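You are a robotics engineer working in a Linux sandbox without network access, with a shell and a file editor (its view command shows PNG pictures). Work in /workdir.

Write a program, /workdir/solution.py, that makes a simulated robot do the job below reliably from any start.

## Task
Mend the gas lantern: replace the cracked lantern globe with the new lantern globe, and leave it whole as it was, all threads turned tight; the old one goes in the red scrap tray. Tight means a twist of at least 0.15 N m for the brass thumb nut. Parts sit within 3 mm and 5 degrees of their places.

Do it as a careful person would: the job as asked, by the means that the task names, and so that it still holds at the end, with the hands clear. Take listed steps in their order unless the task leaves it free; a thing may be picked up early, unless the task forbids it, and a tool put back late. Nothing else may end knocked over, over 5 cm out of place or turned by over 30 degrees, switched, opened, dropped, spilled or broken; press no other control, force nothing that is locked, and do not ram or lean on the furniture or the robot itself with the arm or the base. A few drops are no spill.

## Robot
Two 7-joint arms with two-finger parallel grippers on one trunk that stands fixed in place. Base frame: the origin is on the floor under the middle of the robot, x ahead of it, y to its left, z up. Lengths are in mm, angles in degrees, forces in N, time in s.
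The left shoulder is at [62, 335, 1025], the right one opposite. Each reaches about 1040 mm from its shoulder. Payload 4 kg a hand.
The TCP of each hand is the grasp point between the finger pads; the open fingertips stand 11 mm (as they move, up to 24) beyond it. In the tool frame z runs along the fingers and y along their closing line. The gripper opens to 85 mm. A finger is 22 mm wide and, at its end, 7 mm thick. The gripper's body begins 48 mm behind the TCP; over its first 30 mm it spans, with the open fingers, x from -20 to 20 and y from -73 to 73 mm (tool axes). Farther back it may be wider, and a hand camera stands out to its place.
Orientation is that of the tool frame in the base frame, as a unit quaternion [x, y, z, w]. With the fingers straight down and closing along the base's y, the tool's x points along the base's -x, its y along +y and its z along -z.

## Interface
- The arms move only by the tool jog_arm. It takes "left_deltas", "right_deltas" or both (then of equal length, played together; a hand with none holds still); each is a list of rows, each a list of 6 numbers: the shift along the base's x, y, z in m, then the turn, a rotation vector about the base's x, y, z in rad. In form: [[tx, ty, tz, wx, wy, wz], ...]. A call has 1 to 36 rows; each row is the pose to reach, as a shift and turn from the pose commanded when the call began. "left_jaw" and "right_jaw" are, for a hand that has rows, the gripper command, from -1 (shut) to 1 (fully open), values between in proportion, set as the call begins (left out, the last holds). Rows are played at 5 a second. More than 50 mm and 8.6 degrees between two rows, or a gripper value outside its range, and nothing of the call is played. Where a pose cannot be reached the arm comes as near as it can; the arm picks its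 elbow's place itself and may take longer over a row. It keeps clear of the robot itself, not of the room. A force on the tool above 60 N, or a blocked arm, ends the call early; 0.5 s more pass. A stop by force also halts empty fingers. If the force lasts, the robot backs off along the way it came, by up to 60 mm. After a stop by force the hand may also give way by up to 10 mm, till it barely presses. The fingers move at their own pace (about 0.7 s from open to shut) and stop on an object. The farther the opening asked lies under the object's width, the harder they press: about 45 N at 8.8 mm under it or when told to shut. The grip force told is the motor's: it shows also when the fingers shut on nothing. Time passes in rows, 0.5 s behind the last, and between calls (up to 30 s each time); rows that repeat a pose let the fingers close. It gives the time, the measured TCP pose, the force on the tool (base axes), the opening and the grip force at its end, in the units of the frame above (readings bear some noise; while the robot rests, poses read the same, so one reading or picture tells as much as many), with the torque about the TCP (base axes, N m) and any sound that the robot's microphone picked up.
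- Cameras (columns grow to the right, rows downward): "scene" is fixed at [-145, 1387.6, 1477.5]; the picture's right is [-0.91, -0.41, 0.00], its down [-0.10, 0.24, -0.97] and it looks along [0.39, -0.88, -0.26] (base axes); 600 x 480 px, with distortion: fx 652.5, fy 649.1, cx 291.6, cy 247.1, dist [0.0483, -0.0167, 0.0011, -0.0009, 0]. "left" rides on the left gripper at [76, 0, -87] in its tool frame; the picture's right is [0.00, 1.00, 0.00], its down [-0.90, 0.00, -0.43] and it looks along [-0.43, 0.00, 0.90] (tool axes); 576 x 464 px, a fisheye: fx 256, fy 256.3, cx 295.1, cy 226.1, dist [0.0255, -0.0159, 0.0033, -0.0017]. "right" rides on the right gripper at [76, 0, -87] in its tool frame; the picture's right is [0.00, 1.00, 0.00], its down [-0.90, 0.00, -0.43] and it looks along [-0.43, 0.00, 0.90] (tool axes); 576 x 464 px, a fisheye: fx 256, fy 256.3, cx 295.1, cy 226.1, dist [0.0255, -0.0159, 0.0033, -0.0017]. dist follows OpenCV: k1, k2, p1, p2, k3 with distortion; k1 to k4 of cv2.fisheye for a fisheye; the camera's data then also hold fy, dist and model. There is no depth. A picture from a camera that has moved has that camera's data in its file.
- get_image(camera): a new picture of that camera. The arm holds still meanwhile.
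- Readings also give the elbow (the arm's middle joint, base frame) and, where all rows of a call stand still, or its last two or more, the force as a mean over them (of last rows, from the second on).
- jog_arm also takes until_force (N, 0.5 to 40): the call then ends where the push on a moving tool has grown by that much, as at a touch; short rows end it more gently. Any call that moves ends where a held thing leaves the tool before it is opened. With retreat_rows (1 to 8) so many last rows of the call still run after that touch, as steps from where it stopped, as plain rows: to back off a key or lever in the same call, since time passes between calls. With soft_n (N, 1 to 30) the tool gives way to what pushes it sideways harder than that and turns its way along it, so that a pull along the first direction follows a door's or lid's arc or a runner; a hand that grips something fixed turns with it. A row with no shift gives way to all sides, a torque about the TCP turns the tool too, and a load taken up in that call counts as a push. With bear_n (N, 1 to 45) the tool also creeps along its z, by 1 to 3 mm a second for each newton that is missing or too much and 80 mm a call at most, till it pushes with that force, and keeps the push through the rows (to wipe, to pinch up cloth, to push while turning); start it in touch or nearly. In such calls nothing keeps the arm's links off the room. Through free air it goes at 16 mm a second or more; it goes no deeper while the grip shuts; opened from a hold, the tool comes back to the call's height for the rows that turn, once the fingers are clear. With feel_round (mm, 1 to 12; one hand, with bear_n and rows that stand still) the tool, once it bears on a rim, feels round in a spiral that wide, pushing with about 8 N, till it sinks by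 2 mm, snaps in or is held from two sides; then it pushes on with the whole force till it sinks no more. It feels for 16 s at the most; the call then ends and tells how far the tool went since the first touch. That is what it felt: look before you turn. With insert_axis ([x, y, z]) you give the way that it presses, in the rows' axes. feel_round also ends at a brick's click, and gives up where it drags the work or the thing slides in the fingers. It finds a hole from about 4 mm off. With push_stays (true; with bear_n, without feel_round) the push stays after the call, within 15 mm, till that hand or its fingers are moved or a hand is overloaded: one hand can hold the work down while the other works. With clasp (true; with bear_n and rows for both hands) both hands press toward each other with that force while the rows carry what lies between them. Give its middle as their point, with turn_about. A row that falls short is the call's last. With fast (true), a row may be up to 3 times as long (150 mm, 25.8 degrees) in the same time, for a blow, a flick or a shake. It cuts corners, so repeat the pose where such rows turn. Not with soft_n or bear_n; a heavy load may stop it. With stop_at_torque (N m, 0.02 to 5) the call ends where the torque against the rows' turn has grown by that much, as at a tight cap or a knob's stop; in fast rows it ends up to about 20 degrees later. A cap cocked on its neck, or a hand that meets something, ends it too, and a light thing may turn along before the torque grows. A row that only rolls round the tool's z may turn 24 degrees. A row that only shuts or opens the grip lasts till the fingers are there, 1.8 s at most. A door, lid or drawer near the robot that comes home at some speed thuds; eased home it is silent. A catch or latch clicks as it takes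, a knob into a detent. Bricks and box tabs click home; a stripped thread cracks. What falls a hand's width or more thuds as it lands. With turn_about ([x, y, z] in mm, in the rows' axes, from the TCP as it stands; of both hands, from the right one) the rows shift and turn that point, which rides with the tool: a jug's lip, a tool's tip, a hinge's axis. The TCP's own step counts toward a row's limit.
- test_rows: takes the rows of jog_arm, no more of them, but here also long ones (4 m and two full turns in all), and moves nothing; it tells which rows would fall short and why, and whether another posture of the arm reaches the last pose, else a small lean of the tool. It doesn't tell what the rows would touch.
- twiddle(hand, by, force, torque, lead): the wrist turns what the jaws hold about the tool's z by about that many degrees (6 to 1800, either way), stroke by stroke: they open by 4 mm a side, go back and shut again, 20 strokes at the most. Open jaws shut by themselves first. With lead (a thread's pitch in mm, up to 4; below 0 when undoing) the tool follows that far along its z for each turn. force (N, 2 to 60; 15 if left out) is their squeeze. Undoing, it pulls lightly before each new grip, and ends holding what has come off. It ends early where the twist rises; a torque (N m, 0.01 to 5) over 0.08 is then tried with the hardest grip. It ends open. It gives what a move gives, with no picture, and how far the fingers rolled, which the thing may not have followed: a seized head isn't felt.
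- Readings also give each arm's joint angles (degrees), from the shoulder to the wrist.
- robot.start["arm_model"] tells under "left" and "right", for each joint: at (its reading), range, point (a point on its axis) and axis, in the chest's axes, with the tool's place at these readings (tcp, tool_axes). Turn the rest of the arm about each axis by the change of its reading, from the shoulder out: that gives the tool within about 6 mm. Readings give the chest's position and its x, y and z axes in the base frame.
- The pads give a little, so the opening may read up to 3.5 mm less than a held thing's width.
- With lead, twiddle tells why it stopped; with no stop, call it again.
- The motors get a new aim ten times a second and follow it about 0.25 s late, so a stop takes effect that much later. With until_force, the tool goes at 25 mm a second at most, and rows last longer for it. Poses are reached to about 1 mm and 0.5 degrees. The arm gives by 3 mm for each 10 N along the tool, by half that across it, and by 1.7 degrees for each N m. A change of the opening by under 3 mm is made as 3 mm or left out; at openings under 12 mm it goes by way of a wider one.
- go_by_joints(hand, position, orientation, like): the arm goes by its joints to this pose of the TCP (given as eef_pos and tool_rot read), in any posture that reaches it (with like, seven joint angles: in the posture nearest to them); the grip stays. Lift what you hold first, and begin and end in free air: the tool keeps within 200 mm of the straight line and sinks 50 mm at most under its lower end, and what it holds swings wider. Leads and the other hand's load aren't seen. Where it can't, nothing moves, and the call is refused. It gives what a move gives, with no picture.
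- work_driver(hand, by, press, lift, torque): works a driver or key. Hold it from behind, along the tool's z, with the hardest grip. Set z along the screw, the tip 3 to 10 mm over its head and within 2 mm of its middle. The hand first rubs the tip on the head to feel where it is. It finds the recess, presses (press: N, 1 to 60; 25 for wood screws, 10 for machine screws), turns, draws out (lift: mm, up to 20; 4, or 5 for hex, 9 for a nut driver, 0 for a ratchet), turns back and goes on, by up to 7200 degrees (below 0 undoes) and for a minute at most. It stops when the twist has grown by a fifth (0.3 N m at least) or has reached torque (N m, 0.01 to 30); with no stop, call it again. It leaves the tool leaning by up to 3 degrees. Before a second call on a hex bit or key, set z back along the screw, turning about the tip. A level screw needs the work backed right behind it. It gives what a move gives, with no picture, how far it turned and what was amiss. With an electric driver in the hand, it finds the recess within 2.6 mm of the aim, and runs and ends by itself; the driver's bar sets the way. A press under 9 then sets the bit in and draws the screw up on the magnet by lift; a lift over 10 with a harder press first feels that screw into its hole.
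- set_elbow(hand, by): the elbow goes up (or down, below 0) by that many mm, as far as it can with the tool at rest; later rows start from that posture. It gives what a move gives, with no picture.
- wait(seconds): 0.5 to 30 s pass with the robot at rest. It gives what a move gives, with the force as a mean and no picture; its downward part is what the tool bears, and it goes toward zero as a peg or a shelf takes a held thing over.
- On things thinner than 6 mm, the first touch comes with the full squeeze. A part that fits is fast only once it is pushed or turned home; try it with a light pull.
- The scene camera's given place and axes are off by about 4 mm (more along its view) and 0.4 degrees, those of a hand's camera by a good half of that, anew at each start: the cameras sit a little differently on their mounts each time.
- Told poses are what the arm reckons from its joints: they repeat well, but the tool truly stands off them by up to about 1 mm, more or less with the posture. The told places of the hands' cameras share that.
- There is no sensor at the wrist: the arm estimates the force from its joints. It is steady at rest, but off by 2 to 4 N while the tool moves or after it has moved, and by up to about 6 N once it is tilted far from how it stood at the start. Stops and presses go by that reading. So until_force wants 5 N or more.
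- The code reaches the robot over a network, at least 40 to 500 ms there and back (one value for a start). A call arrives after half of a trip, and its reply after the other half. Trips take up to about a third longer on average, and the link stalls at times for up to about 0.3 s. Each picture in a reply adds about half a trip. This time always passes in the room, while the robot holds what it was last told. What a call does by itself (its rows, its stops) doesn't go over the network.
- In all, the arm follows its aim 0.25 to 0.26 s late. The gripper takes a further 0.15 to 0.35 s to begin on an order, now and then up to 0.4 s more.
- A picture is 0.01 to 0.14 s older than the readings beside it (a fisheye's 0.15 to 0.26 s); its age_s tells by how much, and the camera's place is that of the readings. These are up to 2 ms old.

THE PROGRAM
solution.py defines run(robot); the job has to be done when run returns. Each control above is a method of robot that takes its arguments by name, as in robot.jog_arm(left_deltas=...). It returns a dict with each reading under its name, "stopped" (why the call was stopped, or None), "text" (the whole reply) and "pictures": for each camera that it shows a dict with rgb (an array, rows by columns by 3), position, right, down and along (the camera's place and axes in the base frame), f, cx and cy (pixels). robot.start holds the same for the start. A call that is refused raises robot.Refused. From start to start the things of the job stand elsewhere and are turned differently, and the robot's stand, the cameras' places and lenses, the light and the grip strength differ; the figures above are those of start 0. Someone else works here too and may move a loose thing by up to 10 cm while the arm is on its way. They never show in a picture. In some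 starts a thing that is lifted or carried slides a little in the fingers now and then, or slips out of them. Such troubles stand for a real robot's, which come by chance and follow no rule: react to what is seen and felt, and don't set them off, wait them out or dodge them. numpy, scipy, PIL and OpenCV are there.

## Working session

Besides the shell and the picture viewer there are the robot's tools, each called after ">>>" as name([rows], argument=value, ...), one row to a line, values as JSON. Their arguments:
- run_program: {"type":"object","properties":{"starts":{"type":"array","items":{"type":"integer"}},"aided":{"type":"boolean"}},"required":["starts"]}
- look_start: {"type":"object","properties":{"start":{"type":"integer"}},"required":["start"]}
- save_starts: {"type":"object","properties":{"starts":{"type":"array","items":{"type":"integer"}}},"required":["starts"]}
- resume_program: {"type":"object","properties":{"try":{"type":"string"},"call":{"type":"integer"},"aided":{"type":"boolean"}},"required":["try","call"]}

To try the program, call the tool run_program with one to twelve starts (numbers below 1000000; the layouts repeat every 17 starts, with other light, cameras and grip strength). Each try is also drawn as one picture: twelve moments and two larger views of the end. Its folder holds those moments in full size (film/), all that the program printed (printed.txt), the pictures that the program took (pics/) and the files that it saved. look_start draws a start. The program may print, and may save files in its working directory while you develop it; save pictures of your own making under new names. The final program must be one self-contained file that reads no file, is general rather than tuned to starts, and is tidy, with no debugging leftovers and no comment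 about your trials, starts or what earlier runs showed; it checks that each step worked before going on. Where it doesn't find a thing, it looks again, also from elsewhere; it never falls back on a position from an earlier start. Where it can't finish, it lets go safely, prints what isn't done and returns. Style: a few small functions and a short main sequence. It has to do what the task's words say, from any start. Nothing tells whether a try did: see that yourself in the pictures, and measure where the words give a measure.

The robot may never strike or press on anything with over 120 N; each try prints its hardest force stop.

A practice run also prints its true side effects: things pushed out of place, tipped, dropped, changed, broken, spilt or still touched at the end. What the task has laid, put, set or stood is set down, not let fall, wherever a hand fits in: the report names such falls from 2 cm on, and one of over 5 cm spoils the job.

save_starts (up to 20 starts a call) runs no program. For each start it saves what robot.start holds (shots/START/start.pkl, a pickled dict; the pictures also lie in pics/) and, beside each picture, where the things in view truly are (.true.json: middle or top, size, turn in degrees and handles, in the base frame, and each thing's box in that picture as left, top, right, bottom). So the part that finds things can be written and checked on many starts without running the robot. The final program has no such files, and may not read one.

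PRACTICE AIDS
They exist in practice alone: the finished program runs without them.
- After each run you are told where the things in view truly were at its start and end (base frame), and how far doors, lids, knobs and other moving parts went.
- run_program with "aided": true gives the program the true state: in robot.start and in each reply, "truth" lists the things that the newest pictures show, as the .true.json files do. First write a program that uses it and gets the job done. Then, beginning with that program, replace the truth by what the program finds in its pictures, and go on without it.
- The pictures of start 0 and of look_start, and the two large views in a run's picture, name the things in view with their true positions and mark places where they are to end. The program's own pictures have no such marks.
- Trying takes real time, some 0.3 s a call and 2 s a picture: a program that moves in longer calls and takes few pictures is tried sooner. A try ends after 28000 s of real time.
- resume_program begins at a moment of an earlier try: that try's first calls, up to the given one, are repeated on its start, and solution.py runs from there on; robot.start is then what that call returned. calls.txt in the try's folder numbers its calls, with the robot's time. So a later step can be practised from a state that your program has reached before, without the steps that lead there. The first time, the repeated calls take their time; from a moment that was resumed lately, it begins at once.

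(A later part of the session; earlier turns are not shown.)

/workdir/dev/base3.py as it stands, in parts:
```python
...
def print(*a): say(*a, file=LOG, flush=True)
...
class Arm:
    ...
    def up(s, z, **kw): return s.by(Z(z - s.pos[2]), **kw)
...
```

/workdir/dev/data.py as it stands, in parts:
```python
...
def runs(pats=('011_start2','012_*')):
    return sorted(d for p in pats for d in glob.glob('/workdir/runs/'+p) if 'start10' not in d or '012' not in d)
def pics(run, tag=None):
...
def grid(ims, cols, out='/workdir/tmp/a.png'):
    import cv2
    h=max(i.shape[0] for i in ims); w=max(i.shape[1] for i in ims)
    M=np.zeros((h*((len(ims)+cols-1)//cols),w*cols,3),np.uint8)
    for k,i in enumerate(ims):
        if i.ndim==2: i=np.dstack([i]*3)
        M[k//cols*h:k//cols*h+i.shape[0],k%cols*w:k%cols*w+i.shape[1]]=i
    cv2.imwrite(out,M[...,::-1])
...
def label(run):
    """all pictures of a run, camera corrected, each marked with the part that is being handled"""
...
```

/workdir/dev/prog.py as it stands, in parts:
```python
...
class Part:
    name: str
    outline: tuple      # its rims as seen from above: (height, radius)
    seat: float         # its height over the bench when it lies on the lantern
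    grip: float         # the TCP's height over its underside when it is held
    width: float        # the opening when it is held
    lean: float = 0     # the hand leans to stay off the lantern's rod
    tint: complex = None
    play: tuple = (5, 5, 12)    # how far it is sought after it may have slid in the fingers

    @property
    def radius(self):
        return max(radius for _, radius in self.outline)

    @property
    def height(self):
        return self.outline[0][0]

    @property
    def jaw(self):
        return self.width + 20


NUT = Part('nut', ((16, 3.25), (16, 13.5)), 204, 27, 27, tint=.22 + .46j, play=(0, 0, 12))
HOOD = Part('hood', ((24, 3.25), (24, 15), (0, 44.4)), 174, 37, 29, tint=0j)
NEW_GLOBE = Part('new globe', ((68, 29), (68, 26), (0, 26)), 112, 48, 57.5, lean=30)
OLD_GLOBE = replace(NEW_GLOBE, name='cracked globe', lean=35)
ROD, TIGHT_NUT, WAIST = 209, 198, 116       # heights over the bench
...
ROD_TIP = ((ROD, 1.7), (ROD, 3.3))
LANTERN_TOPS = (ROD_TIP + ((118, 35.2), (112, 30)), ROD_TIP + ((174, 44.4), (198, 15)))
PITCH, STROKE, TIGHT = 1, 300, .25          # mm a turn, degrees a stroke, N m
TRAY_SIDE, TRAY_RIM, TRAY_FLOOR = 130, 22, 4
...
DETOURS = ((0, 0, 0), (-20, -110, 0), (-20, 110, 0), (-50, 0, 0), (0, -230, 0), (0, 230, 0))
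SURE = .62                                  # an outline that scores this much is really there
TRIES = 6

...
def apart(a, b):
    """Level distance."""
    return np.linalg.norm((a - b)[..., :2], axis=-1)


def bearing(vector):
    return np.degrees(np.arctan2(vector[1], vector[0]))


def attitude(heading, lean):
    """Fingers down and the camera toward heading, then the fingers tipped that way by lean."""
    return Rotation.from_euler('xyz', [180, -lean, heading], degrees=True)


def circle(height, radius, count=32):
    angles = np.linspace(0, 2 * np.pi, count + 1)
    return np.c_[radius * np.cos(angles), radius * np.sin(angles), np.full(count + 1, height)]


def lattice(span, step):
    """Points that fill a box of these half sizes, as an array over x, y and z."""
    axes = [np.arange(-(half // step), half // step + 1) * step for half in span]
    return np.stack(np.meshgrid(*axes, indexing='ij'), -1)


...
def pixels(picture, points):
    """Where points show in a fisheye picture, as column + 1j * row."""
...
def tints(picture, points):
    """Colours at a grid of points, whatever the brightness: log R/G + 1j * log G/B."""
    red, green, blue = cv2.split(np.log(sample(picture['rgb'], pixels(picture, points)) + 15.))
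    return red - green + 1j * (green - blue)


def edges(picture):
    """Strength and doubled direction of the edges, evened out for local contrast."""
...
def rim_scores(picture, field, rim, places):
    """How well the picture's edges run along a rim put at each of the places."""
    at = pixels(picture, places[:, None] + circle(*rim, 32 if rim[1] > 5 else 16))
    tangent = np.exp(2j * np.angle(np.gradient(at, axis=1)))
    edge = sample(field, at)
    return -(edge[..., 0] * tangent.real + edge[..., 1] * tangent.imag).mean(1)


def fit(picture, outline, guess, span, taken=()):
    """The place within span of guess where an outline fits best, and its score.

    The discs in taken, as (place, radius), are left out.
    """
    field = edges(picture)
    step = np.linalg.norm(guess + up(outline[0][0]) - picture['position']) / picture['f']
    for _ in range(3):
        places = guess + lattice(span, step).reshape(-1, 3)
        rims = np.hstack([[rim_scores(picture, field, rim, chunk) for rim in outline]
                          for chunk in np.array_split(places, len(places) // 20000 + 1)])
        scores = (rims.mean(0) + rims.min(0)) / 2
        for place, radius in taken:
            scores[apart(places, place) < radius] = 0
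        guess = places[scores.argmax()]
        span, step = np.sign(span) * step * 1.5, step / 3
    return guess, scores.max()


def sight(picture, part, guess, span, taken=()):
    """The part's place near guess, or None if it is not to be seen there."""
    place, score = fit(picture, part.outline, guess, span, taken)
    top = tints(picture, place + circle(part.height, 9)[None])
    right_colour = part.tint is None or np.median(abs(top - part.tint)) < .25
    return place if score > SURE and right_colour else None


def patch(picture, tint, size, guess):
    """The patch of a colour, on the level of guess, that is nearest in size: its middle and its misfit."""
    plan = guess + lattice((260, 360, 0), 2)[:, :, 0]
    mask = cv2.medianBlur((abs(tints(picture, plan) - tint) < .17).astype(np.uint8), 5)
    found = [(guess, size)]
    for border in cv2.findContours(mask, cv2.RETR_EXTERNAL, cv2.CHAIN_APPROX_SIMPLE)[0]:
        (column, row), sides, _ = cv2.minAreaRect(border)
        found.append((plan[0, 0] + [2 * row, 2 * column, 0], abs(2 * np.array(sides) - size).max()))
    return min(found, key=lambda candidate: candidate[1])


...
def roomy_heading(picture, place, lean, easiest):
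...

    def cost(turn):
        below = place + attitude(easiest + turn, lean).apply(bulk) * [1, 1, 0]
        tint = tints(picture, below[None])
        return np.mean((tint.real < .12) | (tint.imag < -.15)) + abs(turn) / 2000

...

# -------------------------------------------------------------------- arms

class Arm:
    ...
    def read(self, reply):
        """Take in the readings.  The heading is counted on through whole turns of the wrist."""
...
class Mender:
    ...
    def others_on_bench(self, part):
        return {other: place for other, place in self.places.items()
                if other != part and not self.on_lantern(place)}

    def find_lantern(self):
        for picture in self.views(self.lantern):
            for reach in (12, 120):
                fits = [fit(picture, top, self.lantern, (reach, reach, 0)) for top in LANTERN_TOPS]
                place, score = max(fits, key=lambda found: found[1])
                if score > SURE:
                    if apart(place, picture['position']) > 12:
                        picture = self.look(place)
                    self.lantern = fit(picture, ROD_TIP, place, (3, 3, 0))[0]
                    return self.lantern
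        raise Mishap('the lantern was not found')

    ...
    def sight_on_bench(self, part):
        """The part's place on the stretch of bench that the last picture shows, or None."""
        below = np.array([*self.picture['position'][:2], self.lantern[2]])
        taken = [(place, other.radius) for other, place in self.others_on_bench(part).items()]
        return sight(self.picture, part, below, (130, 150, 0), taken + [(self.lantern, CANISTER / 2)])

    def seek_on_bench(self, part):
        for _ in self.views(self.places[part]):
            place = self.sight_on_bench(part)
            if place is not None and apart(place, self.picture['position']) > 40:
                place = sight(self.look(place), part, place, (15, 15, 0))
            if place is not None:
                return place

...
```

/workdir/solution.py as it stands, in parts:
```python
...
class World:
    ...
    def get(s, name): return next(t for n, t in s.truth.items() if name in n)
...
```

```bash
cd /workdir/dev; cat > t10.py <<'EOF'
from data import *; import prog as P, sys
from multiprocessing import Pool
np.set_printoptions(suppress=True, precision=2, linewidth=200)
PT=dict(nut=P.NUT,hood=P.HOOD,new=P.NEW_GLOBE,cracked=P.OLD_GLOBE)
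def one(r):
    out=[]
    def add(k,d,res,true=None): out.append((k,d['name'],res[1],None if true is None else res[0]-true))
    for d in label(r):
        pic=d['pic']; t=d['tag']; n=d['part']; b=d['base']
        if 'gas' not in b: continue
        A=b['gas']*[1,1,0]+[0,0,860]; nadir=P.apart(pic['position'],A)<12
        if nadir and t in('cal','far','aim','seated','bare'):
            f=max((P.fit(pic,o,A+[2,-3,0],(12,12,0)) for o in P.LANTERN_TOPS),key=lambda x:x[1])
            tip=P.fit(pic,P.ROD_TIP,f[0],(3,3,0))
            add(f'lantern {t}{d["k"] if t!="cal" else ""}',d,(tip[0],f[1]),A)
            for m in ('nut','hood','new'):
                there=[q for k,q in b.items() if (k==m or (m=='new' and k=='cracked')) and q[2]>900 and P.apart(q,A)<5]
                res=P.fit(pic,PT[m].outline,A+P.up(PT[m].seat),(6,6,7))
                covered = m=='new' and b['hood'][2]>1000 and P.apart(b['hood'],A)<5 or m=='hood' and b['nut'][2]>1000 and P.apart(b['nut'],A)<5
                if there and not covered: add(f'on-lantern {m} TRUE',d,res,there[0])
                elif not there and P.sight(pic,PT[m],A+P.up(PT[m].seat),(6,6,7)) is not None or not there and m=='new': add(f'on-lantern {m} FALSE',d,res)
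        if t=='near': add(f'near {n}',d,P.fit(pic,PT[n].outline,b[n]+[3,-2,0],(12,12,0)),b[n])
        if t=='grip': add(f'grip {n}',d,P.fit(pic,PT[n].outline,b[n]+[1,-1,0],(6,6,0)),b[n])
        if t in('over','carry'): add(f'{t} {n}',d,P.fit(pic,PT[n].outline,b[n]+[0,0,3],PT[n].play),b[n])
        if t in('survey','far','seated','lost','put'):
            below=np.array([*pic['position'][:2],860.])
            if t=='survey' or t=='far':
                f=max((P.fit(pic,o,below,(120,120,0),[(A,20)]) for o in P.LANTERN_TOPS),key=lambda x:x[1]) if d['k']<1 else None
                if f: add('lantern FALSE',d,f)
            for m in ('nut','hood','new'):
                if t=='put' and (m!='new' or n!='cracked'): continue
                if t=='put': add('put in tray',d,P.fit(pic,PT[m].outline,b[n]*[1,1,0]+[0,0,860],(12,12,0)),b[n]); continue
                taken=[(q,PT[k].radius) for k,q in b.items() if k in PT and q[2]<900]+[(A,54)]
                add(f'bench {m} FALSE',d,P.fit(pic,PT[m].outline,below,(130,150,0),taken))
                if m in b and b[m][2]<900 and P.apart(b[m],below)<140: add(f'bench {m} TRUE',d,P.fit(pic,PT[m].outline,b[m]+[3,-2,0],(12,12,0)),b[m])
    return out
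if __name__=='__main__':
    R=sum(Pool(2).map(one,runs()),[])
    for k in sorted({x[0] for x in R}):
        X=sorted([x for x in R if x[0]==k],key=lambda x:x[2]); s=np.array([x[2] for x in X])
        if 'FALSE' in k: print(f'{k:22s} n={len(X)} max',s[::-1][:4],X[-1][1])
        else: print(f'{k:22s} n={len(X)} min',s[:3],'med %.2f'%np.median(s),'err',np.abs([x[3] for x in X]).max(0),X[0][1])
EOF
time python t10.py
```

```text
bench hood FALSE       n=90 max [0.67 0.65 0.6  0.59] 012_start11/p037far
bench hood TRUE        n=15 min [0.63 0.64 0.66] med 0.79 err [2.14 3.14 0.  ] 012_start5/p037far
bench new FALSE        n=90 max [0.64 0.62 0.6  0.54] 012_start11/p037far
bench new TRUE         n=24 min [0.56 0.67 0.75] med 0.91 err [4.08 2.27 0.  ] 012_start7/p028far
bench nut FALSE        n=90 max [1.14 1.1  1.08 1.02] 012_start9/p056far
bench nut TRUE         n=25 min [1.32 1.33 1.33] med 1.41 err [3.58 3.13 0.  ] 011_start2/p051far
carry cracked          n=8 min [1.11 1.12 1.17] med 1.20 err [2.85 1.11 2.01] 012_start8/p033carry
carry hood             n=8 min [0.84 0.9  0.95] med 0.98 err [2.07 1.31 1.56] 012_start5/p025carry
carry nut              n=8 min [0.39 0.81 0.94] med 0.97 err [0.   0.   1.76] 012_start8/p018carry
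grip cracked           n=8 min [0.74 0.91 0.95] med 0.99 err [2.56 1.45 0.  ] 012_start7/p030grip
grip hood              n=17 min [0.61 0.67 0.67] med 0.86 err [1.48 2.46 0.  ] 012_start5/p023grip
grip new               n=8 min [1.01 1.06 1.07] med 1.12 err [2.53 1.19 0.  ] 012_start11/p039grip
grip nut               n=22 min [1.07 1.07 1.12] med 1.23 err [2.08 1.65 0.  ] 012_start5/p058grip
lantern FALSE          n=23 max [0.44 0.41 0.41 0.41] 012_start11/p003survey
lantern aim3           n=8 min [0.69 0.72 0.73] med 0.79 err [1.85 1.28 0.  ] 012_start5/p041aim
lantern aim4           n=8 min [0.72 0.76 0.79] med 0.82 err [1.81 1.87 0.  ] 011_start2/p046aim
lantern aim5           n=8 min [0.61 0.79 0.8 ] med 0.94 err [1.75 2.17 0.  ] 011_start2/p055aim
lantern bare3          n=8 min [1.   1.09 1.09] med 1.13 err [1.87 2.17 0.  ] 012_start6/p036bare
lantern cal            n=32 min [0.93 0.95 0.97] med 1.05 err [1.89 1.73 0.  ] 012_start7/p006cal
lantern far0           n=7 min [0.96 1.01 1.06] med 1.09 err [1.69 0.75 0.  ] 012_start7/p014far
lantern far1           n=8 min [0.69 0.74 0.94] med 0.98 err [2.13 1.73 0.  ] 012_start7/p021far
lantern far2           n=8 min [0.4  0.41 0.41] med 0.41 err [7.45 5.66 0.  ] 012_start9/p028far
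lantern seated3        n=8 min [0.69 0.74 0.83] med 0.86 err [1.94 1.6  0.  ] 011_start2/p041seated
lantern seated4        n=8 min [0.63 0.79 0.89] med 0.96 err [1.88 1.67 0.  ] 011_start2/p050seated
lantern seated5        n=7 min [0.91 1.01 1.03] med 1.06 err [1.81 1.22 0.  ] 012_start7/p064seated
near cracked           n=8 min [1.07 1.09 1.11] med 1.14 err [1.88 1.7  0.  ] 011_start2/p024near
near hood              n=17 min [0.73 0.76 0.8 ] med 0.91 err [1.72 1.86 0.  ] 011_start2/p017near
near new               n=8 min [1.07 1.07 1.08] med 1.15 err [2.38 1.21 0.  ] 011_start2/p033near
near nut               n=16 min [0.22 1.1  1.13] med 1.27 err [1.87 2.21 0.  ] 012_start12/p057near
on-lantern hood TRUE   n=24 min [0.59 0.64 0.68] med 0.95 err [2.08 2.19 1.78] 011_start2/p050seated
on-lantern new FALSE   n=16 max [0.68 0.66 0.66 0.66] 012_start9/p036bare
on-lantern new TRUE    n=24 min [0.9  0.91 0.94] med 1.00 err [2.51 2.82 8.09] 011_start2/p046aim
on-lantern nut TRUE    n=46 min [1.19 1.21 1.23] med 1.36 err [1.77 1.71 6.98] 011_start2/p001cal
over hood              n=16 min [0.92 0.94 0.94] med 1.01 err [2.3  2.05 1.45] 012_start8/p059over
over new               n=24 min [0.79 0.8  0.89] med 1.00 err [3.13 1.76 2.05] 011_start2/p039over
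over nut               n=16 min [0.43 0.49 0.51] med 0.95 err [0.   0.   2.36] 012_start7/p062over
put in tray            n=8 min [0.95 0.96 0.98] med 1.06 err [3.42 1.51 4.  ] 012_start7/p035put
real	1m25.118s
user	2m38.273s
sys	0m10.778s
```

```bash
cd /workdir/dev; cat > t11.py <<'EOF'
from data import *; import prog as P, sys, cv2
np.set_printoptions(suppress=True, precision=2, linewidth=200)
PT=dict(nut=P.NUT,hood=P.HOOD,new=P.NEW_GLOBE,cracked=P.OLD_GLOBE)
ims=[]
def show(run,name,m,mode):
    d=[d for d in label('/workdir/runs/'+run) if d['name'].endswith(name)][0]; pic=d['pic']; b=d['base']; A=b['gas']*[1,1,0]+[0,0,860]
    o=PT[m].outline if m in PT else P.LANTERN_TOPS[0]
    if mode=='false': p,s=P.fit(pic,o,np.array([*pic['position'][:2],860.]),(130,150,0),[(q,PT[k].radius) for k,q in b.items() if k in PT and q[2]<900]+[(A,54)])
    elif mode=='lant': p,s=P.fit(pic,o,A+P.up(PT[m].seat),(6,6,7))
    else: p,s=P.fit(pic,o,b[m],(4,4,0))
    f=P.edges(pic); print(run,name,m,mode,p-A,'%.2f'%s,np.array([P.rim_scores(pic,f,r,p[None])[0] for r in o]))
    im=cv2.resize(pic['rgb'],None,fx=2,fy=2,interpolation=cv2.INTER_CUBIC)
    for r in o:
        for q in P.pixels(pic,p+P.circle(*r,12)): cv2.circle(im,(int(q.real*2+1),int(q.imag*2+1)),1,(0,255,0),-1)
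    c=P.pixels(pic,p+P.up(o[0][0]))*2; ims.append(cv2.getRectSubPix(im,(340,340),(c.real,c.imag)))
show('012_start11','p037far','hood','false'); show('012_start11','p037far','new','false'); show('012_start5','p037far','hood','true'); show('012_start7','p028far','new','true')
show('012_start9','p036bare','new','lant'); show('011_start2','p050seated','hood','lant'); show('012_start5','p023grip','hood','true'); show('012_start9','p028far','gas','true')
grid(ims,4)
EOF
python t11.py
```

```text
012_start11 p037far hood false [ 129.11 -275.33    0.  ] 0.67 [0.63 0.84 0.64]
012_start11 p037far new false [ 120.97 -283.4     0.  ] 0.64 [0.65 0.64 0.64]
012_start5 p037far hood true [ -42.31 -292.49    0.  ] 0.63 [0.57 0.57 0.94]
012_start7 p028far new true [ -22.19 -136.89    0.  ] 0.56 [0.67 0.51 0.65]
012_start9 p036bare new lant [ -0.3   -4.26 112.46] 0.68 [0.94 0.82 0.57]
011_start2 p050seated hood lant [ -0.41  -0.48 173.86] 0.59 [0.76 0.39 1.23]
012_start5 p023grip hood true [ -1.49  -0.39 174.  ] 0.60 [0.48 0.75 0.96]
012_start9 p028far gas true [ 1.2  -0.38 -0.5 ] 0.40 [0.25 0.71 1.03 0.24]
```

View /workdir/tmp/a.png

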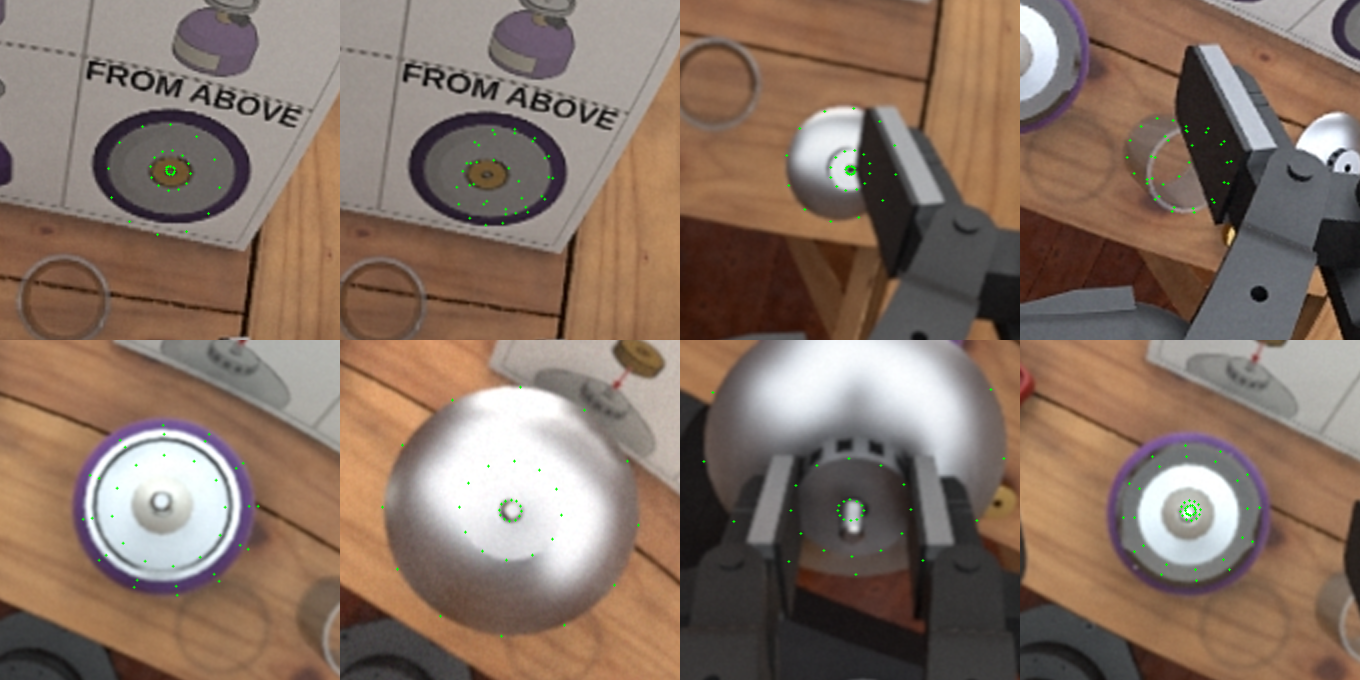

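```bash
cd /workdir/dev; python - <<'EOF'
s=open('prog.py').read()
s=s.replace('''        rims = np.hstack([[rim_scores(picture, field, rim, chunk) for rim in outline]
                          for chunk in np.array_split(places, len(places) // 20000 + 1)])
        scores = (rims.mean(0) + rims.min(0)) / 2
''','''        scores = np.hstack([np.mean([rim_scores(picture, field, rim, chunk) for rim in outline], axis=0)
                            for chunk in np.array_split(places, len(places) // 20000 + 1)])
''')
s=s.replace('''LANTERN_TOPS = (ROD_TIP + ((118, 35.2), (112, 30)), ROD_TIP + ((174, 44.4), (198, 15)))
''','''LANTERN_TOPS = (ROD_TIP + ((118, 35.2), (112, 30)),     # bare, with a globe on, with the hood on
                ROD_TIP + ((180, 29), (180, 26)),
                ROD_TIP + ((198, 15), (174, 44.4)))
''')
open('prog.py','w').write(s)
s=open('t10.py').read()
s=s.replace("add(f'bench {m} FALSE',d,P.fit(pic,PT[m].outline,below,(130,150,0),taken))","f=P.fit(pic,PT[m].outline,below,(130,150,0),taken); ok=PT[m].tint is None or np.median(abs(P.tints(pic,f[0]+P.circle(PT[m].height,9)[None])-PT[m].tint))<.25; add(f'bench {m} FALSE {ok}',d,f)")
open('t10.py','w').write(s)
EOF
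time python t10.py
```

```text
bench hood FALSE False n=85 max [0.84 0.77 0.77 0.76] 012_start7/p047far
bench hood FALSE True  n=5 max [0.4  0.39 0.38 0.37] 011_start2/p016far
bench hood TRUE        n=15 min [0.71 0.96 1.  ] med 1.08 err [2.25 3.29 0.  ] 012_start5/p037far
bench new FALSE True   n=90 max [0.64 0.63 0.62 0.58] 012_start11/p037far
bench new TRUE         n=24 min [0.61 0.71 0.94] med 1.03 err [4.08 2.27 0.  ] 012_start7/p028far
bench nut FALSE False  n=37 max [0.73 0.71 0.69 0.68] 012_start6/p002survey
bench nut FALSE True   n=53 max [1.14 1.11 1.1  1.03] 012_start9/p056far
bench nut TRUE         n=25 min [1.39 1.39 1.4 ] med 1.46 err [3.58 3.13 0.  ] 011_start2/p051far
carry cracked          n=8 min [1.17 1.19 1.23] med 1.27 err [2.85 1.27 2.05] 012_start8/p033carry
carry hood             n=8 min [1.07 1.08 1.12] med 1.12 err [1.66 1.34 1.05] 012_start5/p025carry
carry nut              n=8 min [0.49 0.81 0.97] med 1.02 err [0.  0.  1.6] 012_start8/p018carry
grip cracked           n=8 min [0.88 1.08 1.08] med 1.09 err [2.82 1.45 0.  ] 012_start7/p030grip
grip hood              n=17 min [0.76 0.78 0.79] med 1.03 err [1.46 2.36 0.  ] 012_start5/p023grip
grip new               n=8 min [1.05 1.08 1.1 ] med 1.18 err [2.53 1.1  0.  ] 012_start11/p039grip
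grip nut               n=22 min [1.14 1.16 1.25] med 1.33 err [1.76 1.65 0.  ] 012_start5/p058grip
lantern FALSE          n=23 max [0.63 0.62 0.6  0.59] 012_start11/p003survey
lantern aim3           n=8 min [0.9  0.9  0.92] med 0.96 err [1.93 1.28 0.  ] 012_start11/p041aim
lantern aim4           n=8 min [0.93 0.96 0.98] med 1.00 err [1.81 1.81 0.  ] 012_start5/p051aim
lantern aim5           n=8 min [0.84 1.01 1.03] med 1.04 err [1.69 2.17 0.  ] 011_start2/p055aim
lantern bare3          n=8 min [1.16 1.18 1.19] med 1.19 err [1.94 2.11 0.  ] 012_start6/p036bare
lantern cal            n=32 min [1.03 1.06 1.07] med 1.18 err [1.84 1.82 0.  ] 012_start7/p006cal
lantern far0           n=7 min [1.09 1.12 1.13] med 1.15 err [1.63 0.75 0.  ] 012_start7/p014far
lantern far1           n=8 min [0.9  0.96 1.02] med 1.13 err [2.26 1.73 0.  ] 012_start7/p021far
lantern far2           n=8 min [0.7  0.81 0.84] med 0.85 err [1.85 1.35 0.  ] 011_start2/p023far
lantern seated3        n=8 min [0.93 0.94 0.95] med 1.01 err [2.   1.66 0.  ] 011_start2/p041seated
lantern seated4        n=8 min [0.88 0.96 1.03] med 1.07 err [1.88 1.67 0.  ] 011_start2/p050seated
lantern seated5        n=7 min [1.04 1.12 1.13] med 1.15 err [1.81 1.22 0.  ] 012_start7/p064seated
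near cracked           n=8 min [1.21 1.23 1.24] med 1.27 err [2.07 1.64 0.  ] 011_start2/p024near
near hood              n=17 min [0.88 0.88 0.92] med 1.10 err [1.71 1.45 0.  ] 012_start6/p022near
near new               n=8 min [1.16 1.2  1.2 ] med 1.24 err [2.44 1.17 0.  ] 011_start2/p033near
near nut               n=16 min [0.25 1.16 1.21] med 1.35 err [ 1.5  12.96  0.  ] 012_start12/p057near
on-lantern hood FALSE  n=8 max [0.72 0.7  0.69 0.68] 012_start7/p046seated
on-lantern hood TRUE   n=24 min [0.8  0.84 0.91] med 1.05 err [2.14 2.05 1.86] 011_start2/p050seated
on-lantern new FALSE   n=16 max [0.86 0.84 0.83 0.8 ] 012_start9/p036bare
on-lantern new TRUE    n=24 min [1.08 1.09 1.09] med 1.17 err [2.32 2.   8.16] 011_start2/p046aim
on-lantern nut TRUE    n=46 min [1.27 1.29 1.32] med 1.41 err [1.77 1.71 4.66] 011_start2/p001cal
over hood              n=16 min [1.1  1.11 1.12] med 1.15 err [1.78 1.89 1.48] 012_start8/p059over
over new               n=24 min [0.97 0.99 1.  ] med 1.10 err [3.13 1.8  2.01] 011_start2/p039over
over nut               n=16 min [0.51 0.53 0.56] med 1.03 err [0.   0.   2.04] 012_start7/p062over
put in tray            n=8 min [1.04 1.05 1.1 ] med 1.18 err [3.36 1.51 4.  ] 012_start6/p035put
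real	1m41.347s
user	3m5.432s
sys	0m12.677s
```

```bash
cd /workdir/dev; python - <<'EOF'
s=open('prog.py').read()
def rep(a,b,n=1):
    global s
    assert s.count(a)>=1,a
    s=s.replace(a,b)
rep('''LANTERN_TOPS = (ROD_TIP + ((118, 35.2), (112, 30)),     # bare, with a globe on, with the hood on
                ROD_TIP + ((180, 29), (180, 26)),
                ROD_TIP + ((198, 15), (174, 44.4)))
''','''LANTERN_TOPS = (ROD_TIP + ((118, 35.2), (112, 30)),     # bare, with a globe on, with the hood on
                ((ROD, 3.3), (180, 29), (180, 26), (112, 26)),
                ROD_TIP + ((198, 15), (174, 44.4)))
''')
a=s.index('def fit('); b=s.index('def patch(')
s=s[:a]+'''def fit(picture, outline, guess, span, allowed=lambda places: True):
    """The allowed place within span of guess where an outline fits best, and its score."""
    field = edges(picture)
    step = np.linalg.norm(guess + up(outline[0][0]) - picture['position']) / picture['f']
    for _ in range(3):
        places = guess + lattice(span, step).reshape(-1, 3)
        scores = np.hstack([allowed(some) * np.mean([rim_scores(picture, field, rim, some) for rim in outline], 0)
                            for some in np.array_split(places, len(places) // 20000 + 1)])
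        guess = places[scores.argmax()]
        span, step = np.sign(span) * step * 1.5, step / 3
    return guess, scores.max()


def sight(picture, part, *region):
    """The part's place in a region as fit takes it, or None if it is not to be seen there."""
    place, score = fit(picture, part.outline, *region)
    top = tints(picture, place + circle(part.height, 9)[None])
    right_colour = part.tint is None or np.median(abs(top - part.tint)) < .2
    return place if score > part.sure and right_colour else None


def cluttered(picture, points):
    """For each row of points, the share that shows lantern or leaflet rather than bench or tray."""
    tint = tints(picture, points)
    return np.mean((tint.real < .12) | (tint.imag < -.15), axis=1)


'''+s[b:]
a=s.index('    def cost(turn):'); b=s.index('# -------------------------------------------------------------------- arms')
s=s[:a].rstrip()+'''
    turns = np.arange(-4, 5) * 15 if lean else np.arange(-10, 11) * 15
    below = place + np.array([attitude(easiest + turn, lean).apply(bulk) for turn in turns]) * [1, 1, 0]
    return easiest + turns[np.argmin(cluttered(picture, below) + abs(turns) / 2000)]


'''+s[b:]
a=s.index("        below = np.array([*self.picture['position']"); b=s.index('    def seek_on_bench')
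s=s[:a]+'''        def allowed(places):
            free = [apart(places, place) > other.radius for other, place in self.others_on_bench(part).items()]
            around = places[:, None] + circle(0, part.radius + 8, 8)
            return np.all([*free, cluttered(self.picture, around) < .6], axis=0)

        below = np.array([*self.picture['position'][:2], self.lantern[2]])
        return sight(self.picture, part, below, (130, 150, 0), allowed)

'''+s[b:]
rep("(15, 15, 0))","(8, 8, 0))")
rep("place, (3, 3, 0))[0]","place, (4, 4, 0))[0]")
rep("if score > SURE:","if score > LANTERN_SURE:")
rep("SURE = .62                                  # an outline that scores this much is really there\n","")
rep("PITCH, STROKE","LANTERN_SURE = .7\nPITCH, STROKE")
rep("    lean: float = 0 ","    sure: float = .75   # with this score its outline is really there\n    lean: float = 0 ")
rep("57.5, lean=30)","57.5, sure=.9, lean=30)")
rep("tint=.22 + .46j","tint=.22 + .48j")
open('prog.py','w').write(s)
EOF
cat > wrap.py <<'EOF'


# ---- development wrapper
import pickle, time as _time
np.set_printoptions(suppress=True, precision=1)
_LOG = open('log.txt', 'w'); _say = print; _T = {}; _S = dict(t=0, n=0, step='', m=None, low=[])
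_H = {'nut': 8, 'hood': 12, 'new globe': 34, 'cracked globe': 34}
_N = {'nut': 'brass thumb nut', 'hood': 'lantern hood', 'new globe': 'new lantern globe', 'cracked globe': 'cracked lantern globe'}
def _log(*a): _say(*a, file=_LOG, flush=True)
def print(*a): _say(f"[{_S['t']:.0f} {_S['step']}]", *a); _log('####', *a)
def _true(name):
    t = _T.get(_N[name])
    return '' if t is None else (np.array(t['centre']) - up(_H[name]), t['tilt'], round(_S['t'] - t['at']))
class _Proxy:
    def __init__(s, r): s.r = r; s.start = r.start; s.Refused = r.Refused; s.calls = 0; s.note(r.start)
    def note(s, rep):
        _S['t'] = rep.get('time_s', _S['t'])
        if 'right_eef_pos' in rep: s.last = rep
        for t in rep.get('truth') or []:
            if 'centre' in t: _T[t['name']] = dict(t, at=_S['t'])
    def __getattr__(s, name):
        def call(**kw):
            s.calls += 1
            rep = getattr(s.r, name)(**kw); s.note(rep)
            if name == 'get_image':
                _S['n'] += 1; p = rep['pictures'][kw['camera']]
                pickle.dump(dict(pic={k: v for k, v in p.items() if k != 'rgb'}, truth=dict(_T), err=_S['m'].camera_error if _S['m'] else 0,
                                 read={k: v for k, v in s.last.items() if k not in ('pictures', 'truth')}), open(f"q{_S['n']:03d}.pkl", 'wb'))
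                cv2.imwrite(f"q{_S['n']:03d}.png", p['rgb'][..., ::-1]); _log(f"  pic {_S['n']} call {s.calls}")
                return rep
            h = 'left' if 'left_deltas' in kw or kw.get('hand') == 'left' else 'right'
            m = Rotation.from_quat(rep[h + '_tool_rot']).as_matrix().T
            extra = [l for l in rep['text'].split('\n') if not l.startswith(('time_s', 'left_', 'right_', 'chest', 'right joints', 'left joints', 'taken', 'stops so far'))]
            _log(f"c{s.calls} {rep['time_s']} {h[0]}", np.array(rep[h + '_eef_pos']), f"h{(bearing(m[1]) + 270) % 360 - 180:.0f} l{np.degrees(np.arctan2(m[0][2], -m[2][2])):.0f}",
                 'w', rep[h + '_width'], 'F', np.array(rep[h + '_wrist_force']), 'j', np.round(rep[h + '_joint angles']).astype(int),
                 {k: v for k, v in kw.items() if 'deltas' not in k and 'jaw' not in k} or '', 'STOP' if rep['stopped'] else '',
                 ' | '.join(e for e in extra if 'changed by as much' not in e)[:200])
            return rep
        return call
_fit, _sight, _run, _attempt, _init = fit, sight, run, Mender.attempt, Mender.__init__
def fit(picture, outline, *a):
    place, score = _fit(picture, outline, *a); _S['score'] = score
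    if outline in LANTERN_TOPS or outline == ROD_TIP:
        g = _T.get('purple gas lantern')
        _log('    top', LANTERN_TOPS.index(outline) if outline != ROD_TIP else 'tip', place, f'{score:.2f}', '' if not g or outline != ROD_TIP else ('err', (place - g['centre'])[:2], g['tilt']))
    return place, score
def sight(picture, part, *a):
    place = _sight(picture, part, *a); t = _true(part.name)
    _log('    sight', part.name, a[1], place, f"{_S['score']:.2f}", '' if not t else f'true {t[0]} tilt {t[1]} age {t[2]}' if place is None else f'err {place - t[0]} tilt {t[1]} age {t[2]}')
    if place is not None: _S['low'].append((round(_S['score'] - part.sure, 2), part.name, _S['n']))
    return place
def attempt(s, step, *a):
    _S['step'] = step.__name__ + ' ' + ' '.join(getattr(x, 'name', None) or x.__name__ for x in a); _log('==', _S['step'])
    return _attempt(s, step, *a)
def init(s, r): _init(s, r); _S['m'] = s
Mender.attempt, Mender.__init__ = attempt, init
def run(robot):
    _run(_Proxy(robot)); m = _S['m']
    print('cam', m.camera_error, 'bench', round(m.lantern[2], 1), 'pics', _S['n'], 'margins', [(float(a), b, c) for a, b, c in sorted(_S['low'])[:2]], 'cpu', round(_time.process_time()))
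EOF
cat prog.py wrap.py > ../solution.py; python -c "import sys; sys.path.insert(0,'..'); import py_compile; py_compile.compile('../solution.py')"
```

```text
(no output)
```

>>> run_program(starts=[13,14], aided=true)

```text
start 13: the program ran to its end; ended at 677 s after 324 calls; force stops 0; side effects: none; picture: runs/014_start13/film.png
truly, at the start (base frame, mm): new lantern globe middle [497.0, -207.0, 894.0], turned -3.0 degrees; lantern hood middle [505.0, -50.0, 1046.0], turned -90.0 degrees; brass thumb nut middle [505.0, -50.0, 1066.0], turned -90.0 degrees; cracked lantern globe middle [505.0, -50.0, 1006.0], turned -90.0 degrees; red scrap tray top [600.0, 125.0, 864.0], turned -91.0 degrees; purple gas lantern middle [505.0, -50.0, 964.0], turned -90.0 degrees; red scrap tray middle [600.0, 125.0, 872.0], turned -91.0 degrees; lantern leaflet middle [694.0, -180.0, 993.0], turned -90.0 degrees
truly, at the end (base frame, mm): new lantern globe middle [504.0, -49.0, 1006.0], turned 13.0 degrees; lantern hood middle [504.0, -50.0, 1046.0], turned -81.0 degrees; brass thumb nut middle [504.0, -50.0, 1066.0], turned 74.0 degrees; cracked lantern globe middle [592.0, 119.0, 898.0], turned -91.0 degrees; red scrap tray top [600.0, 125.0, 864.0], turned -91.0 degrees; pressure lamp middle [467.0, -651.0, 1051.0], turned 0.0 degrees; pressure lamp spark button middle [386.0, -666.0, 944.0], slid to -0.0 (shut 0.0, open 4.0); pressure lamp air pump middle [555.0, -645.0, 1024.0], slid to -0.0 (shut 0.0, open 35.0)
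truly, parts that move: roti press handle turns from 0 (shut) to 80 (open) degrees: -0 at the start, -0 to -0 on the way, -0 at the end; pressure lamp air pump slides from 0 (shut) to 35 (open) mm: -0 at the start, -0 to -0 on the way, -0 at the end; pressure lamp spark button slides from 0 (shut) to 4 (open) mm: -0 at the start, -0 to -0 on the way, -0 at the end; pressure lamp fuel valve turns from 0 (shut) to 120 (open) degrees: 0 at the start, 0 to 0 on the way, 0 at the end; coconut press plate slides from 0 (shut) to 122 (open) mm: 0 at the start, 0 to 0 on the way, 0 at the end
[216 carry nut park] Mishap: the nut slipped out.
[403 carry hood seat] Mishap: the hood slipped out.
[677 withdraw ] cam [-1.9  2.8  3.2] bench 859.6 pics 64 margins [(0.13, 'hood', 27), (0.13, 'new globe', 11)] cpu 17

start 14: the program ran to its end; ended at 640 s after 286 calls; force stops 0; side effects: none; picture: runs/014_start14/film.png
truly, at the start (base frame, mm): new lantern globe middle [526.0, -131.0, 894.0], turned -166.0 degrees; lantern hood middle [505.0, 0.0, 1046.0], turned -90.0 degrees; brass thumb nut middle [505.0, 0.0, 1066.0], turned -90.0 degrees; cracked lantern globe middle [505.0, 0.0, 1006.0], turned -90.0 degrees; red scrap tray top [603.0, 183.0, 864.0], turned -82.0 degrees; purple gas lantern middle [505.0, 0.0, 964.0], turned -90.0 degrees; red scrap tray middle [603.0, 183.0, 872.0], turned -82.0 degrees; lantern leaflet middle [692.0, -134.0, 993.0], turned -90.0 degrees
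truly, at the end (base frame, mm): new lantern globe middle [507.0, 3.0, 1006.0], turned -154.0 degrees; lantern hood middle [507.0, 1.0, 1046.0], turned -74.0 degrees; cracked lantern globe middle [597.0, 182.0, 898.0], turned -140.0 degrees; red scrap tray top [603.0, 183.0, 864.0], turned -82.0 degrees; pressure lamp middle [467.0, -601.0, 1051.0], turned 0.0 degrees; pressure lamp spark button middle [386.0, -616.0, 944.0], slid to -0.0 (shut 0.0, open 4.0); pressure lamp air pump middle [555.0, -595.0, 1024.0], slid to -0.0 (shut 0.0, open 35.0)
truly, parts that move: roti press handle turns from 0 (shut) to 80 (open) degrees: -0 at the start, -0 to -0 on the way, -0 at the end; pressure lamp air pump slides from 0 (shut) to 35 (open) mm: -0 at the start, -0 to -0 on the way, -0 at the end; pressure lamp spark button slides from 0 (shut) to 4 (open) mm: -0 at the start, -0 to -0 on the way, -0 at the end; pressure lamp fuel valve turns from 0 (shut) to 120 (open) degrees: 0 at the start, 0 to 0 on the way, 0 at the end; coconut press plate slides from 0 (shut) to 122 (open) mm: 0 at the start, 0 to 0 on the way, 0 at the end
[640 withdraw ] cam [-0.6 -1.4  2.5] bench 858.8 pics 58 margins [(0.1, 'new globe', 10), (0.1, 'new globe', 20)] cpu 16
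```

```bash
cd /workdir/runs; grep -E "^==|sight|top tip|####|rolled" 014_start13/log.txt | sed -E 's/ +/ /g; s/ tilt 0 age 0//' | cut -c1-130 | awk '{printf "%s\n",$0}' | sed -n 1,200p | grep -v "top tip.*err \[-\?0\.[0-9]* *-\?0\.[0-9]* *\]" | head -100; ls 014_start13 | grep -v "^q"
```

```text
== survey 
 top tip [505.6 -46.1 860. ] 1.15 ('err', array([0.6, 3.9]), 0)
 sight nut (10, 10, 0) [ 502. -48.3 1057.6] 1.25 err [-3. 1.7 -0.4]
 sight nut (10, 10, 0) [ 505. -46.2 1057.6] 1.28 err [ 0. 3.8 -0.4]
 sight nut (10, 10, 0) [ 508. -48.7 1057.6] 1.30 err [ 3. 1.3 -0.4]
 sight nut (10, 10, 0) [ 507.4 -51. 1057.6] 1.28 err [ 2.4 -1. -0.4]
 sight nut (10, 10, 0) [ 505.5 -46.2 1057.6] 1.23 err [ 0.5 3.8 -0.4]
 sight nut (10, 10, 0) [ 501.8 -49.4 1057.6] 1.27 err [-3.2 0.6 -0.4]
 sight nut (10, 10, 0) [ 504.8 -52.5 1057.6] 1.27 err [-0.2 -2.5 -0.4]
 sight new globe (130, 150, 0) [ 496.3 -206.4 859.6] 1.11 err [-0.7 0.6 -0.4]
 sight new globe (8, 8, 0) [ 496.4 -205.6 859.6] 1.03 err [-0.6 1.4 -0.4]
== steady 
 top tip [504.9 -50.9 859.6] 1.19 ('err', array([-0.1, -0.9]), 0)
 top tip [505.2 -49.8 859.6] 1.16 ('err', array([0.2, 0.2]), 0)
 top tip [504.8 -50. 859.6] 1.16 ('err', array([-0.2, -0. ]), 0)
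 top tip [504.8 -50. 859.6] 1.18 ('err', array([-0.2, -0. ]), 0)
== carry nut park
 top tip [504.8 -49.5 859.6] 1.15 ('err', array([-0.2, 0.5]), 0)
 sight nut (6, 6, 7) [ 504.8 -49.7 1058.6] 1.38 err [-0.2 0.3 0.6]
 sight nut (12, 12, 0) [ 505.2 -49.4 1058.6] 1.12 err [0.2 0.6 0.6]
 sight nut (6, 6, 0) [ 506. -49.4 1058.6] 1.11 err [1. 0.6 0.6]
#### Mishap: the nut slipped out.
 top tip [504.3 -49.3 859.6] 1.14 ('err', array([-0.7, 0.7]), 0)
 sight nut (6, 6, 7) [ 504.2 -49.5 1064. ] 1.43 err [-0.8 0.5 0. ]
 sight nut (12, 12, 0) [ 505. -49. 1064.] 1.34 err [0. 1. 0.]
 sight nut (6, 6, 0) [ 505.1 -49.4 1064. ] 1.32 err [0.1 0.6 0. ]
 sight new globe (130, 150, 0) [ 495.8 -207. 859.6] 1.06 err [-1.2 -0. -0.4]
 sight nut (0, 0, 12) [ 521.9 -301.8 1100.7] 1.08 err [0.9 3.2 1.7]
== stand_off 
== carry hood park
 top tip [504.7 -50.1 859.6] 1.18 ('err', array([-0.3, -0.1]), 0)
 sight hood (6, 6, 7) [ 504.9 -50.2 1031.7] 1.08 err [-0.1 -0.2 -2.3]
 sight hood (12, 12, 0) [ 504. -50.4 1031.7] 0.90 err [-1. -0.4 -2.3]
 sight hood (6, 6, 0) [ 504.3 -50.8 1031.7] 0.88 err [-0.7 -0.8 -2.3]
 sight nut (130, 150, 0) [ 519. -304.1 859.6] 1.45 err [ 0. 1.9 -0.4]
 sight new globe (130, 150, 0) [ 496.6 -206.1 859.6] 1.09 err [-0.4 0.9 -0.4]
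 sight hood (5, 5, 12) [ 471.1 -372.3 1090.7] 1.11 err [ 0.1 0.7 -1.3]
== carry cracked globe scrap
 top tip [504.4 -49.7 859.6] 1.02 ('err', array([-0.6, 0.3]), 0)
 sight cracked globe (6, 6, 7) [504.5 -49.9 969.3] 1.24 err [-0.5 0.1 -2.7]
 sight cracked globe (12, 12, 0) [505.6 -48.6 969.3] 1.32 err [ 0.6 1.4 -2.7]
 sight cracked globe (6, 6, 0) [506.1 -49.3 969.3] 1.10 err [ 1.1 1.7 -2.7]
 sight cracked globe (5, 5, 12) [ 594.4 121.2 1091.8] 1.36 err [ 0.4 1.2 -1.2]
 sight cracked globe (130, 150, 0) [592.4 121. 859.6] 1.13 err [ 0.4 2. -4.4]
== carry new globe seat
 sight new globe (130, 150, 0) [ 496.8 -206.8 859.6] 1.06 err [-0.2 0.2 -0.4]
 sight new globe (12, 12, 0) [ 497.7 -206. 859.6] 1.24 err [ 0.7 1. -0.4]
 sight new globe (6, 6, 0) [ 498. -206.2 859.6] 1.05 err [ 1. 0.8 -0.4]
 top tip [505.2 -48.9 859.6] 0.82 ('err', array([0.2, 1.1]), 0)
 sight new globe (5, 5, 12) [ 505.6 -49.3 1079.1] 1.15 err [ 1.6 0.7 -1.9] tilt 1 age 0
 top tip [503.5 -50.5 859.6] 1.06 ('err', array([-1.5, -0.5]), 0)
 sight new globe (6, 6, 7) [503.4 -50.4 968.7] 1.15 err [-1.6 -0.4 -3.3]
== carry hood seat
 sight hood (130, 150, 0) [ 470.8 -371.8 859.6] 1.08 err [-0.2 1.2 -0.4]
 sight hood (12, 12, 0) [ 471.3 -372.8 859.6] 1.30 err [ 0.3 0.2 -0.4]
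 sight hood (6, 6, 0) [ 471.4 -372.4 859.6] 1.06 err [ 0.4 0.6 -0.4]
#### Mishap: the hood slipped out.
 sight hood (130, 150, 0) [ 471.2 -370.7 859.6] 1.07 err [-0.8 1.3 -0.4]
 sight hood (12, 12, 0) [ 471.9 -371.2 859.6] 1.28 err [-0.1 0.8 -0.4]
 sight hood (6, 6, 0) [ 472.2 -371.4 859.6] 1.03 err [ 0.2 0.6 -0.4]
 top tip [504. -49.7 859.6] 1.07 ('err', array([-1. , 0.3]), 0)
 sight hood (5, 5, 12) [ 503.1 -50.7 1079.1] 1.21 err [-0.9 0.3 -1.9]
 top tip [504.7 -50.2 859.6] 1.13 ('err', array([-0.3, -0.2]), 0)
 sight hood (6, 6, 7) [ 504.5 -50.4 1031.6] 1.09 err [-0.5 -0.4 -2.4]
== steady 
 top tip [504.2 -49.9 859.6] 1.03 ('err', array([-0.8, 0.1]), 0)
 top tip [504.3 -49.8 859.6] 1.05 ('err', array([-0.7, 0.2]), 0)
 top tip [504.2 -49.8 859.6] 1.05 ('err', array([-0.8, 0.2]), 0)
 top tip [504.6 -50. 859.6] 1.04 ('err', array([-0.4, 0. ]), 0)
== carry nut screw_on
 sight nut (130, 150, 0) [ 519.2 -305.6 859.6] 1.46 err [ 0.2 0.4 -0.4]
 sight nut (12, 12, 0) [ 519.7 -304.5 859.6] 1.47 err [ 0.7 1.5 -0.4]
 sight nut (6, 6, 0) [ 520.1 -305.2 859.6] 1.41 err [ 0.1 -0.2 -0.4]
 top tip [504. -50. 859.6] 1.14 ('err', array([0., 0.]), 0)
 sight nut (0, 0, 12) [ 503.3 -49.5 1082.1] 0.89 err [0.3 1.5 1.1]
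 top tip [503.7 -50. 859.6] 1.13 ('err', array([-0.3, 0. ]), 0)
 sight nut (6, 6, 7) [ 503.6 -50.1 1063.9] 1.45 err [-0.4 -0.1 -0.1]
 top tip [503.5 -49.8 859.6] 1.12 ('err', array([-0.5, 0.2]), 0)
 sight nut (6, 6, 7) [ 503.7 -50. 1064.5] 1.43 err [-0.3 0. 0.5]
 sight nut (12, 12, 0) [ 504.2 -49. 1064.5] 1.29 err [0.2 1. 0.5]
c311 644.4 r [ 503.1 -49.5 1086.8] h10 l-0 w 40.7 F [1.6 1.1 1.1] j [ 36 30 8 59 -4 92 -19] {'hand': 'right', 'by': 720, 'force': 
c312 656.5 r [ 503.1 -49.6 1087. ] h8 l-0 w 38.9 F [0.9 0.4 0.2] j [ 36 30 8 59 -4 92 -22] {'hand': 'right', 'by': 720, 'force': 1
 top tip [504. -49.3 859.6] 1.17 ('err', array([-0. , 0.7]), 0)
== withdraw 
#### cam [-1.9 2.8 3.2] bench 859.6 pics 64 margins [(0.13, 'hood', 27), (0.13, 'new globe', 11)] cpu 17
calls.txt
film
film.png
log.txt
pics
printed.txt
solution.py
```

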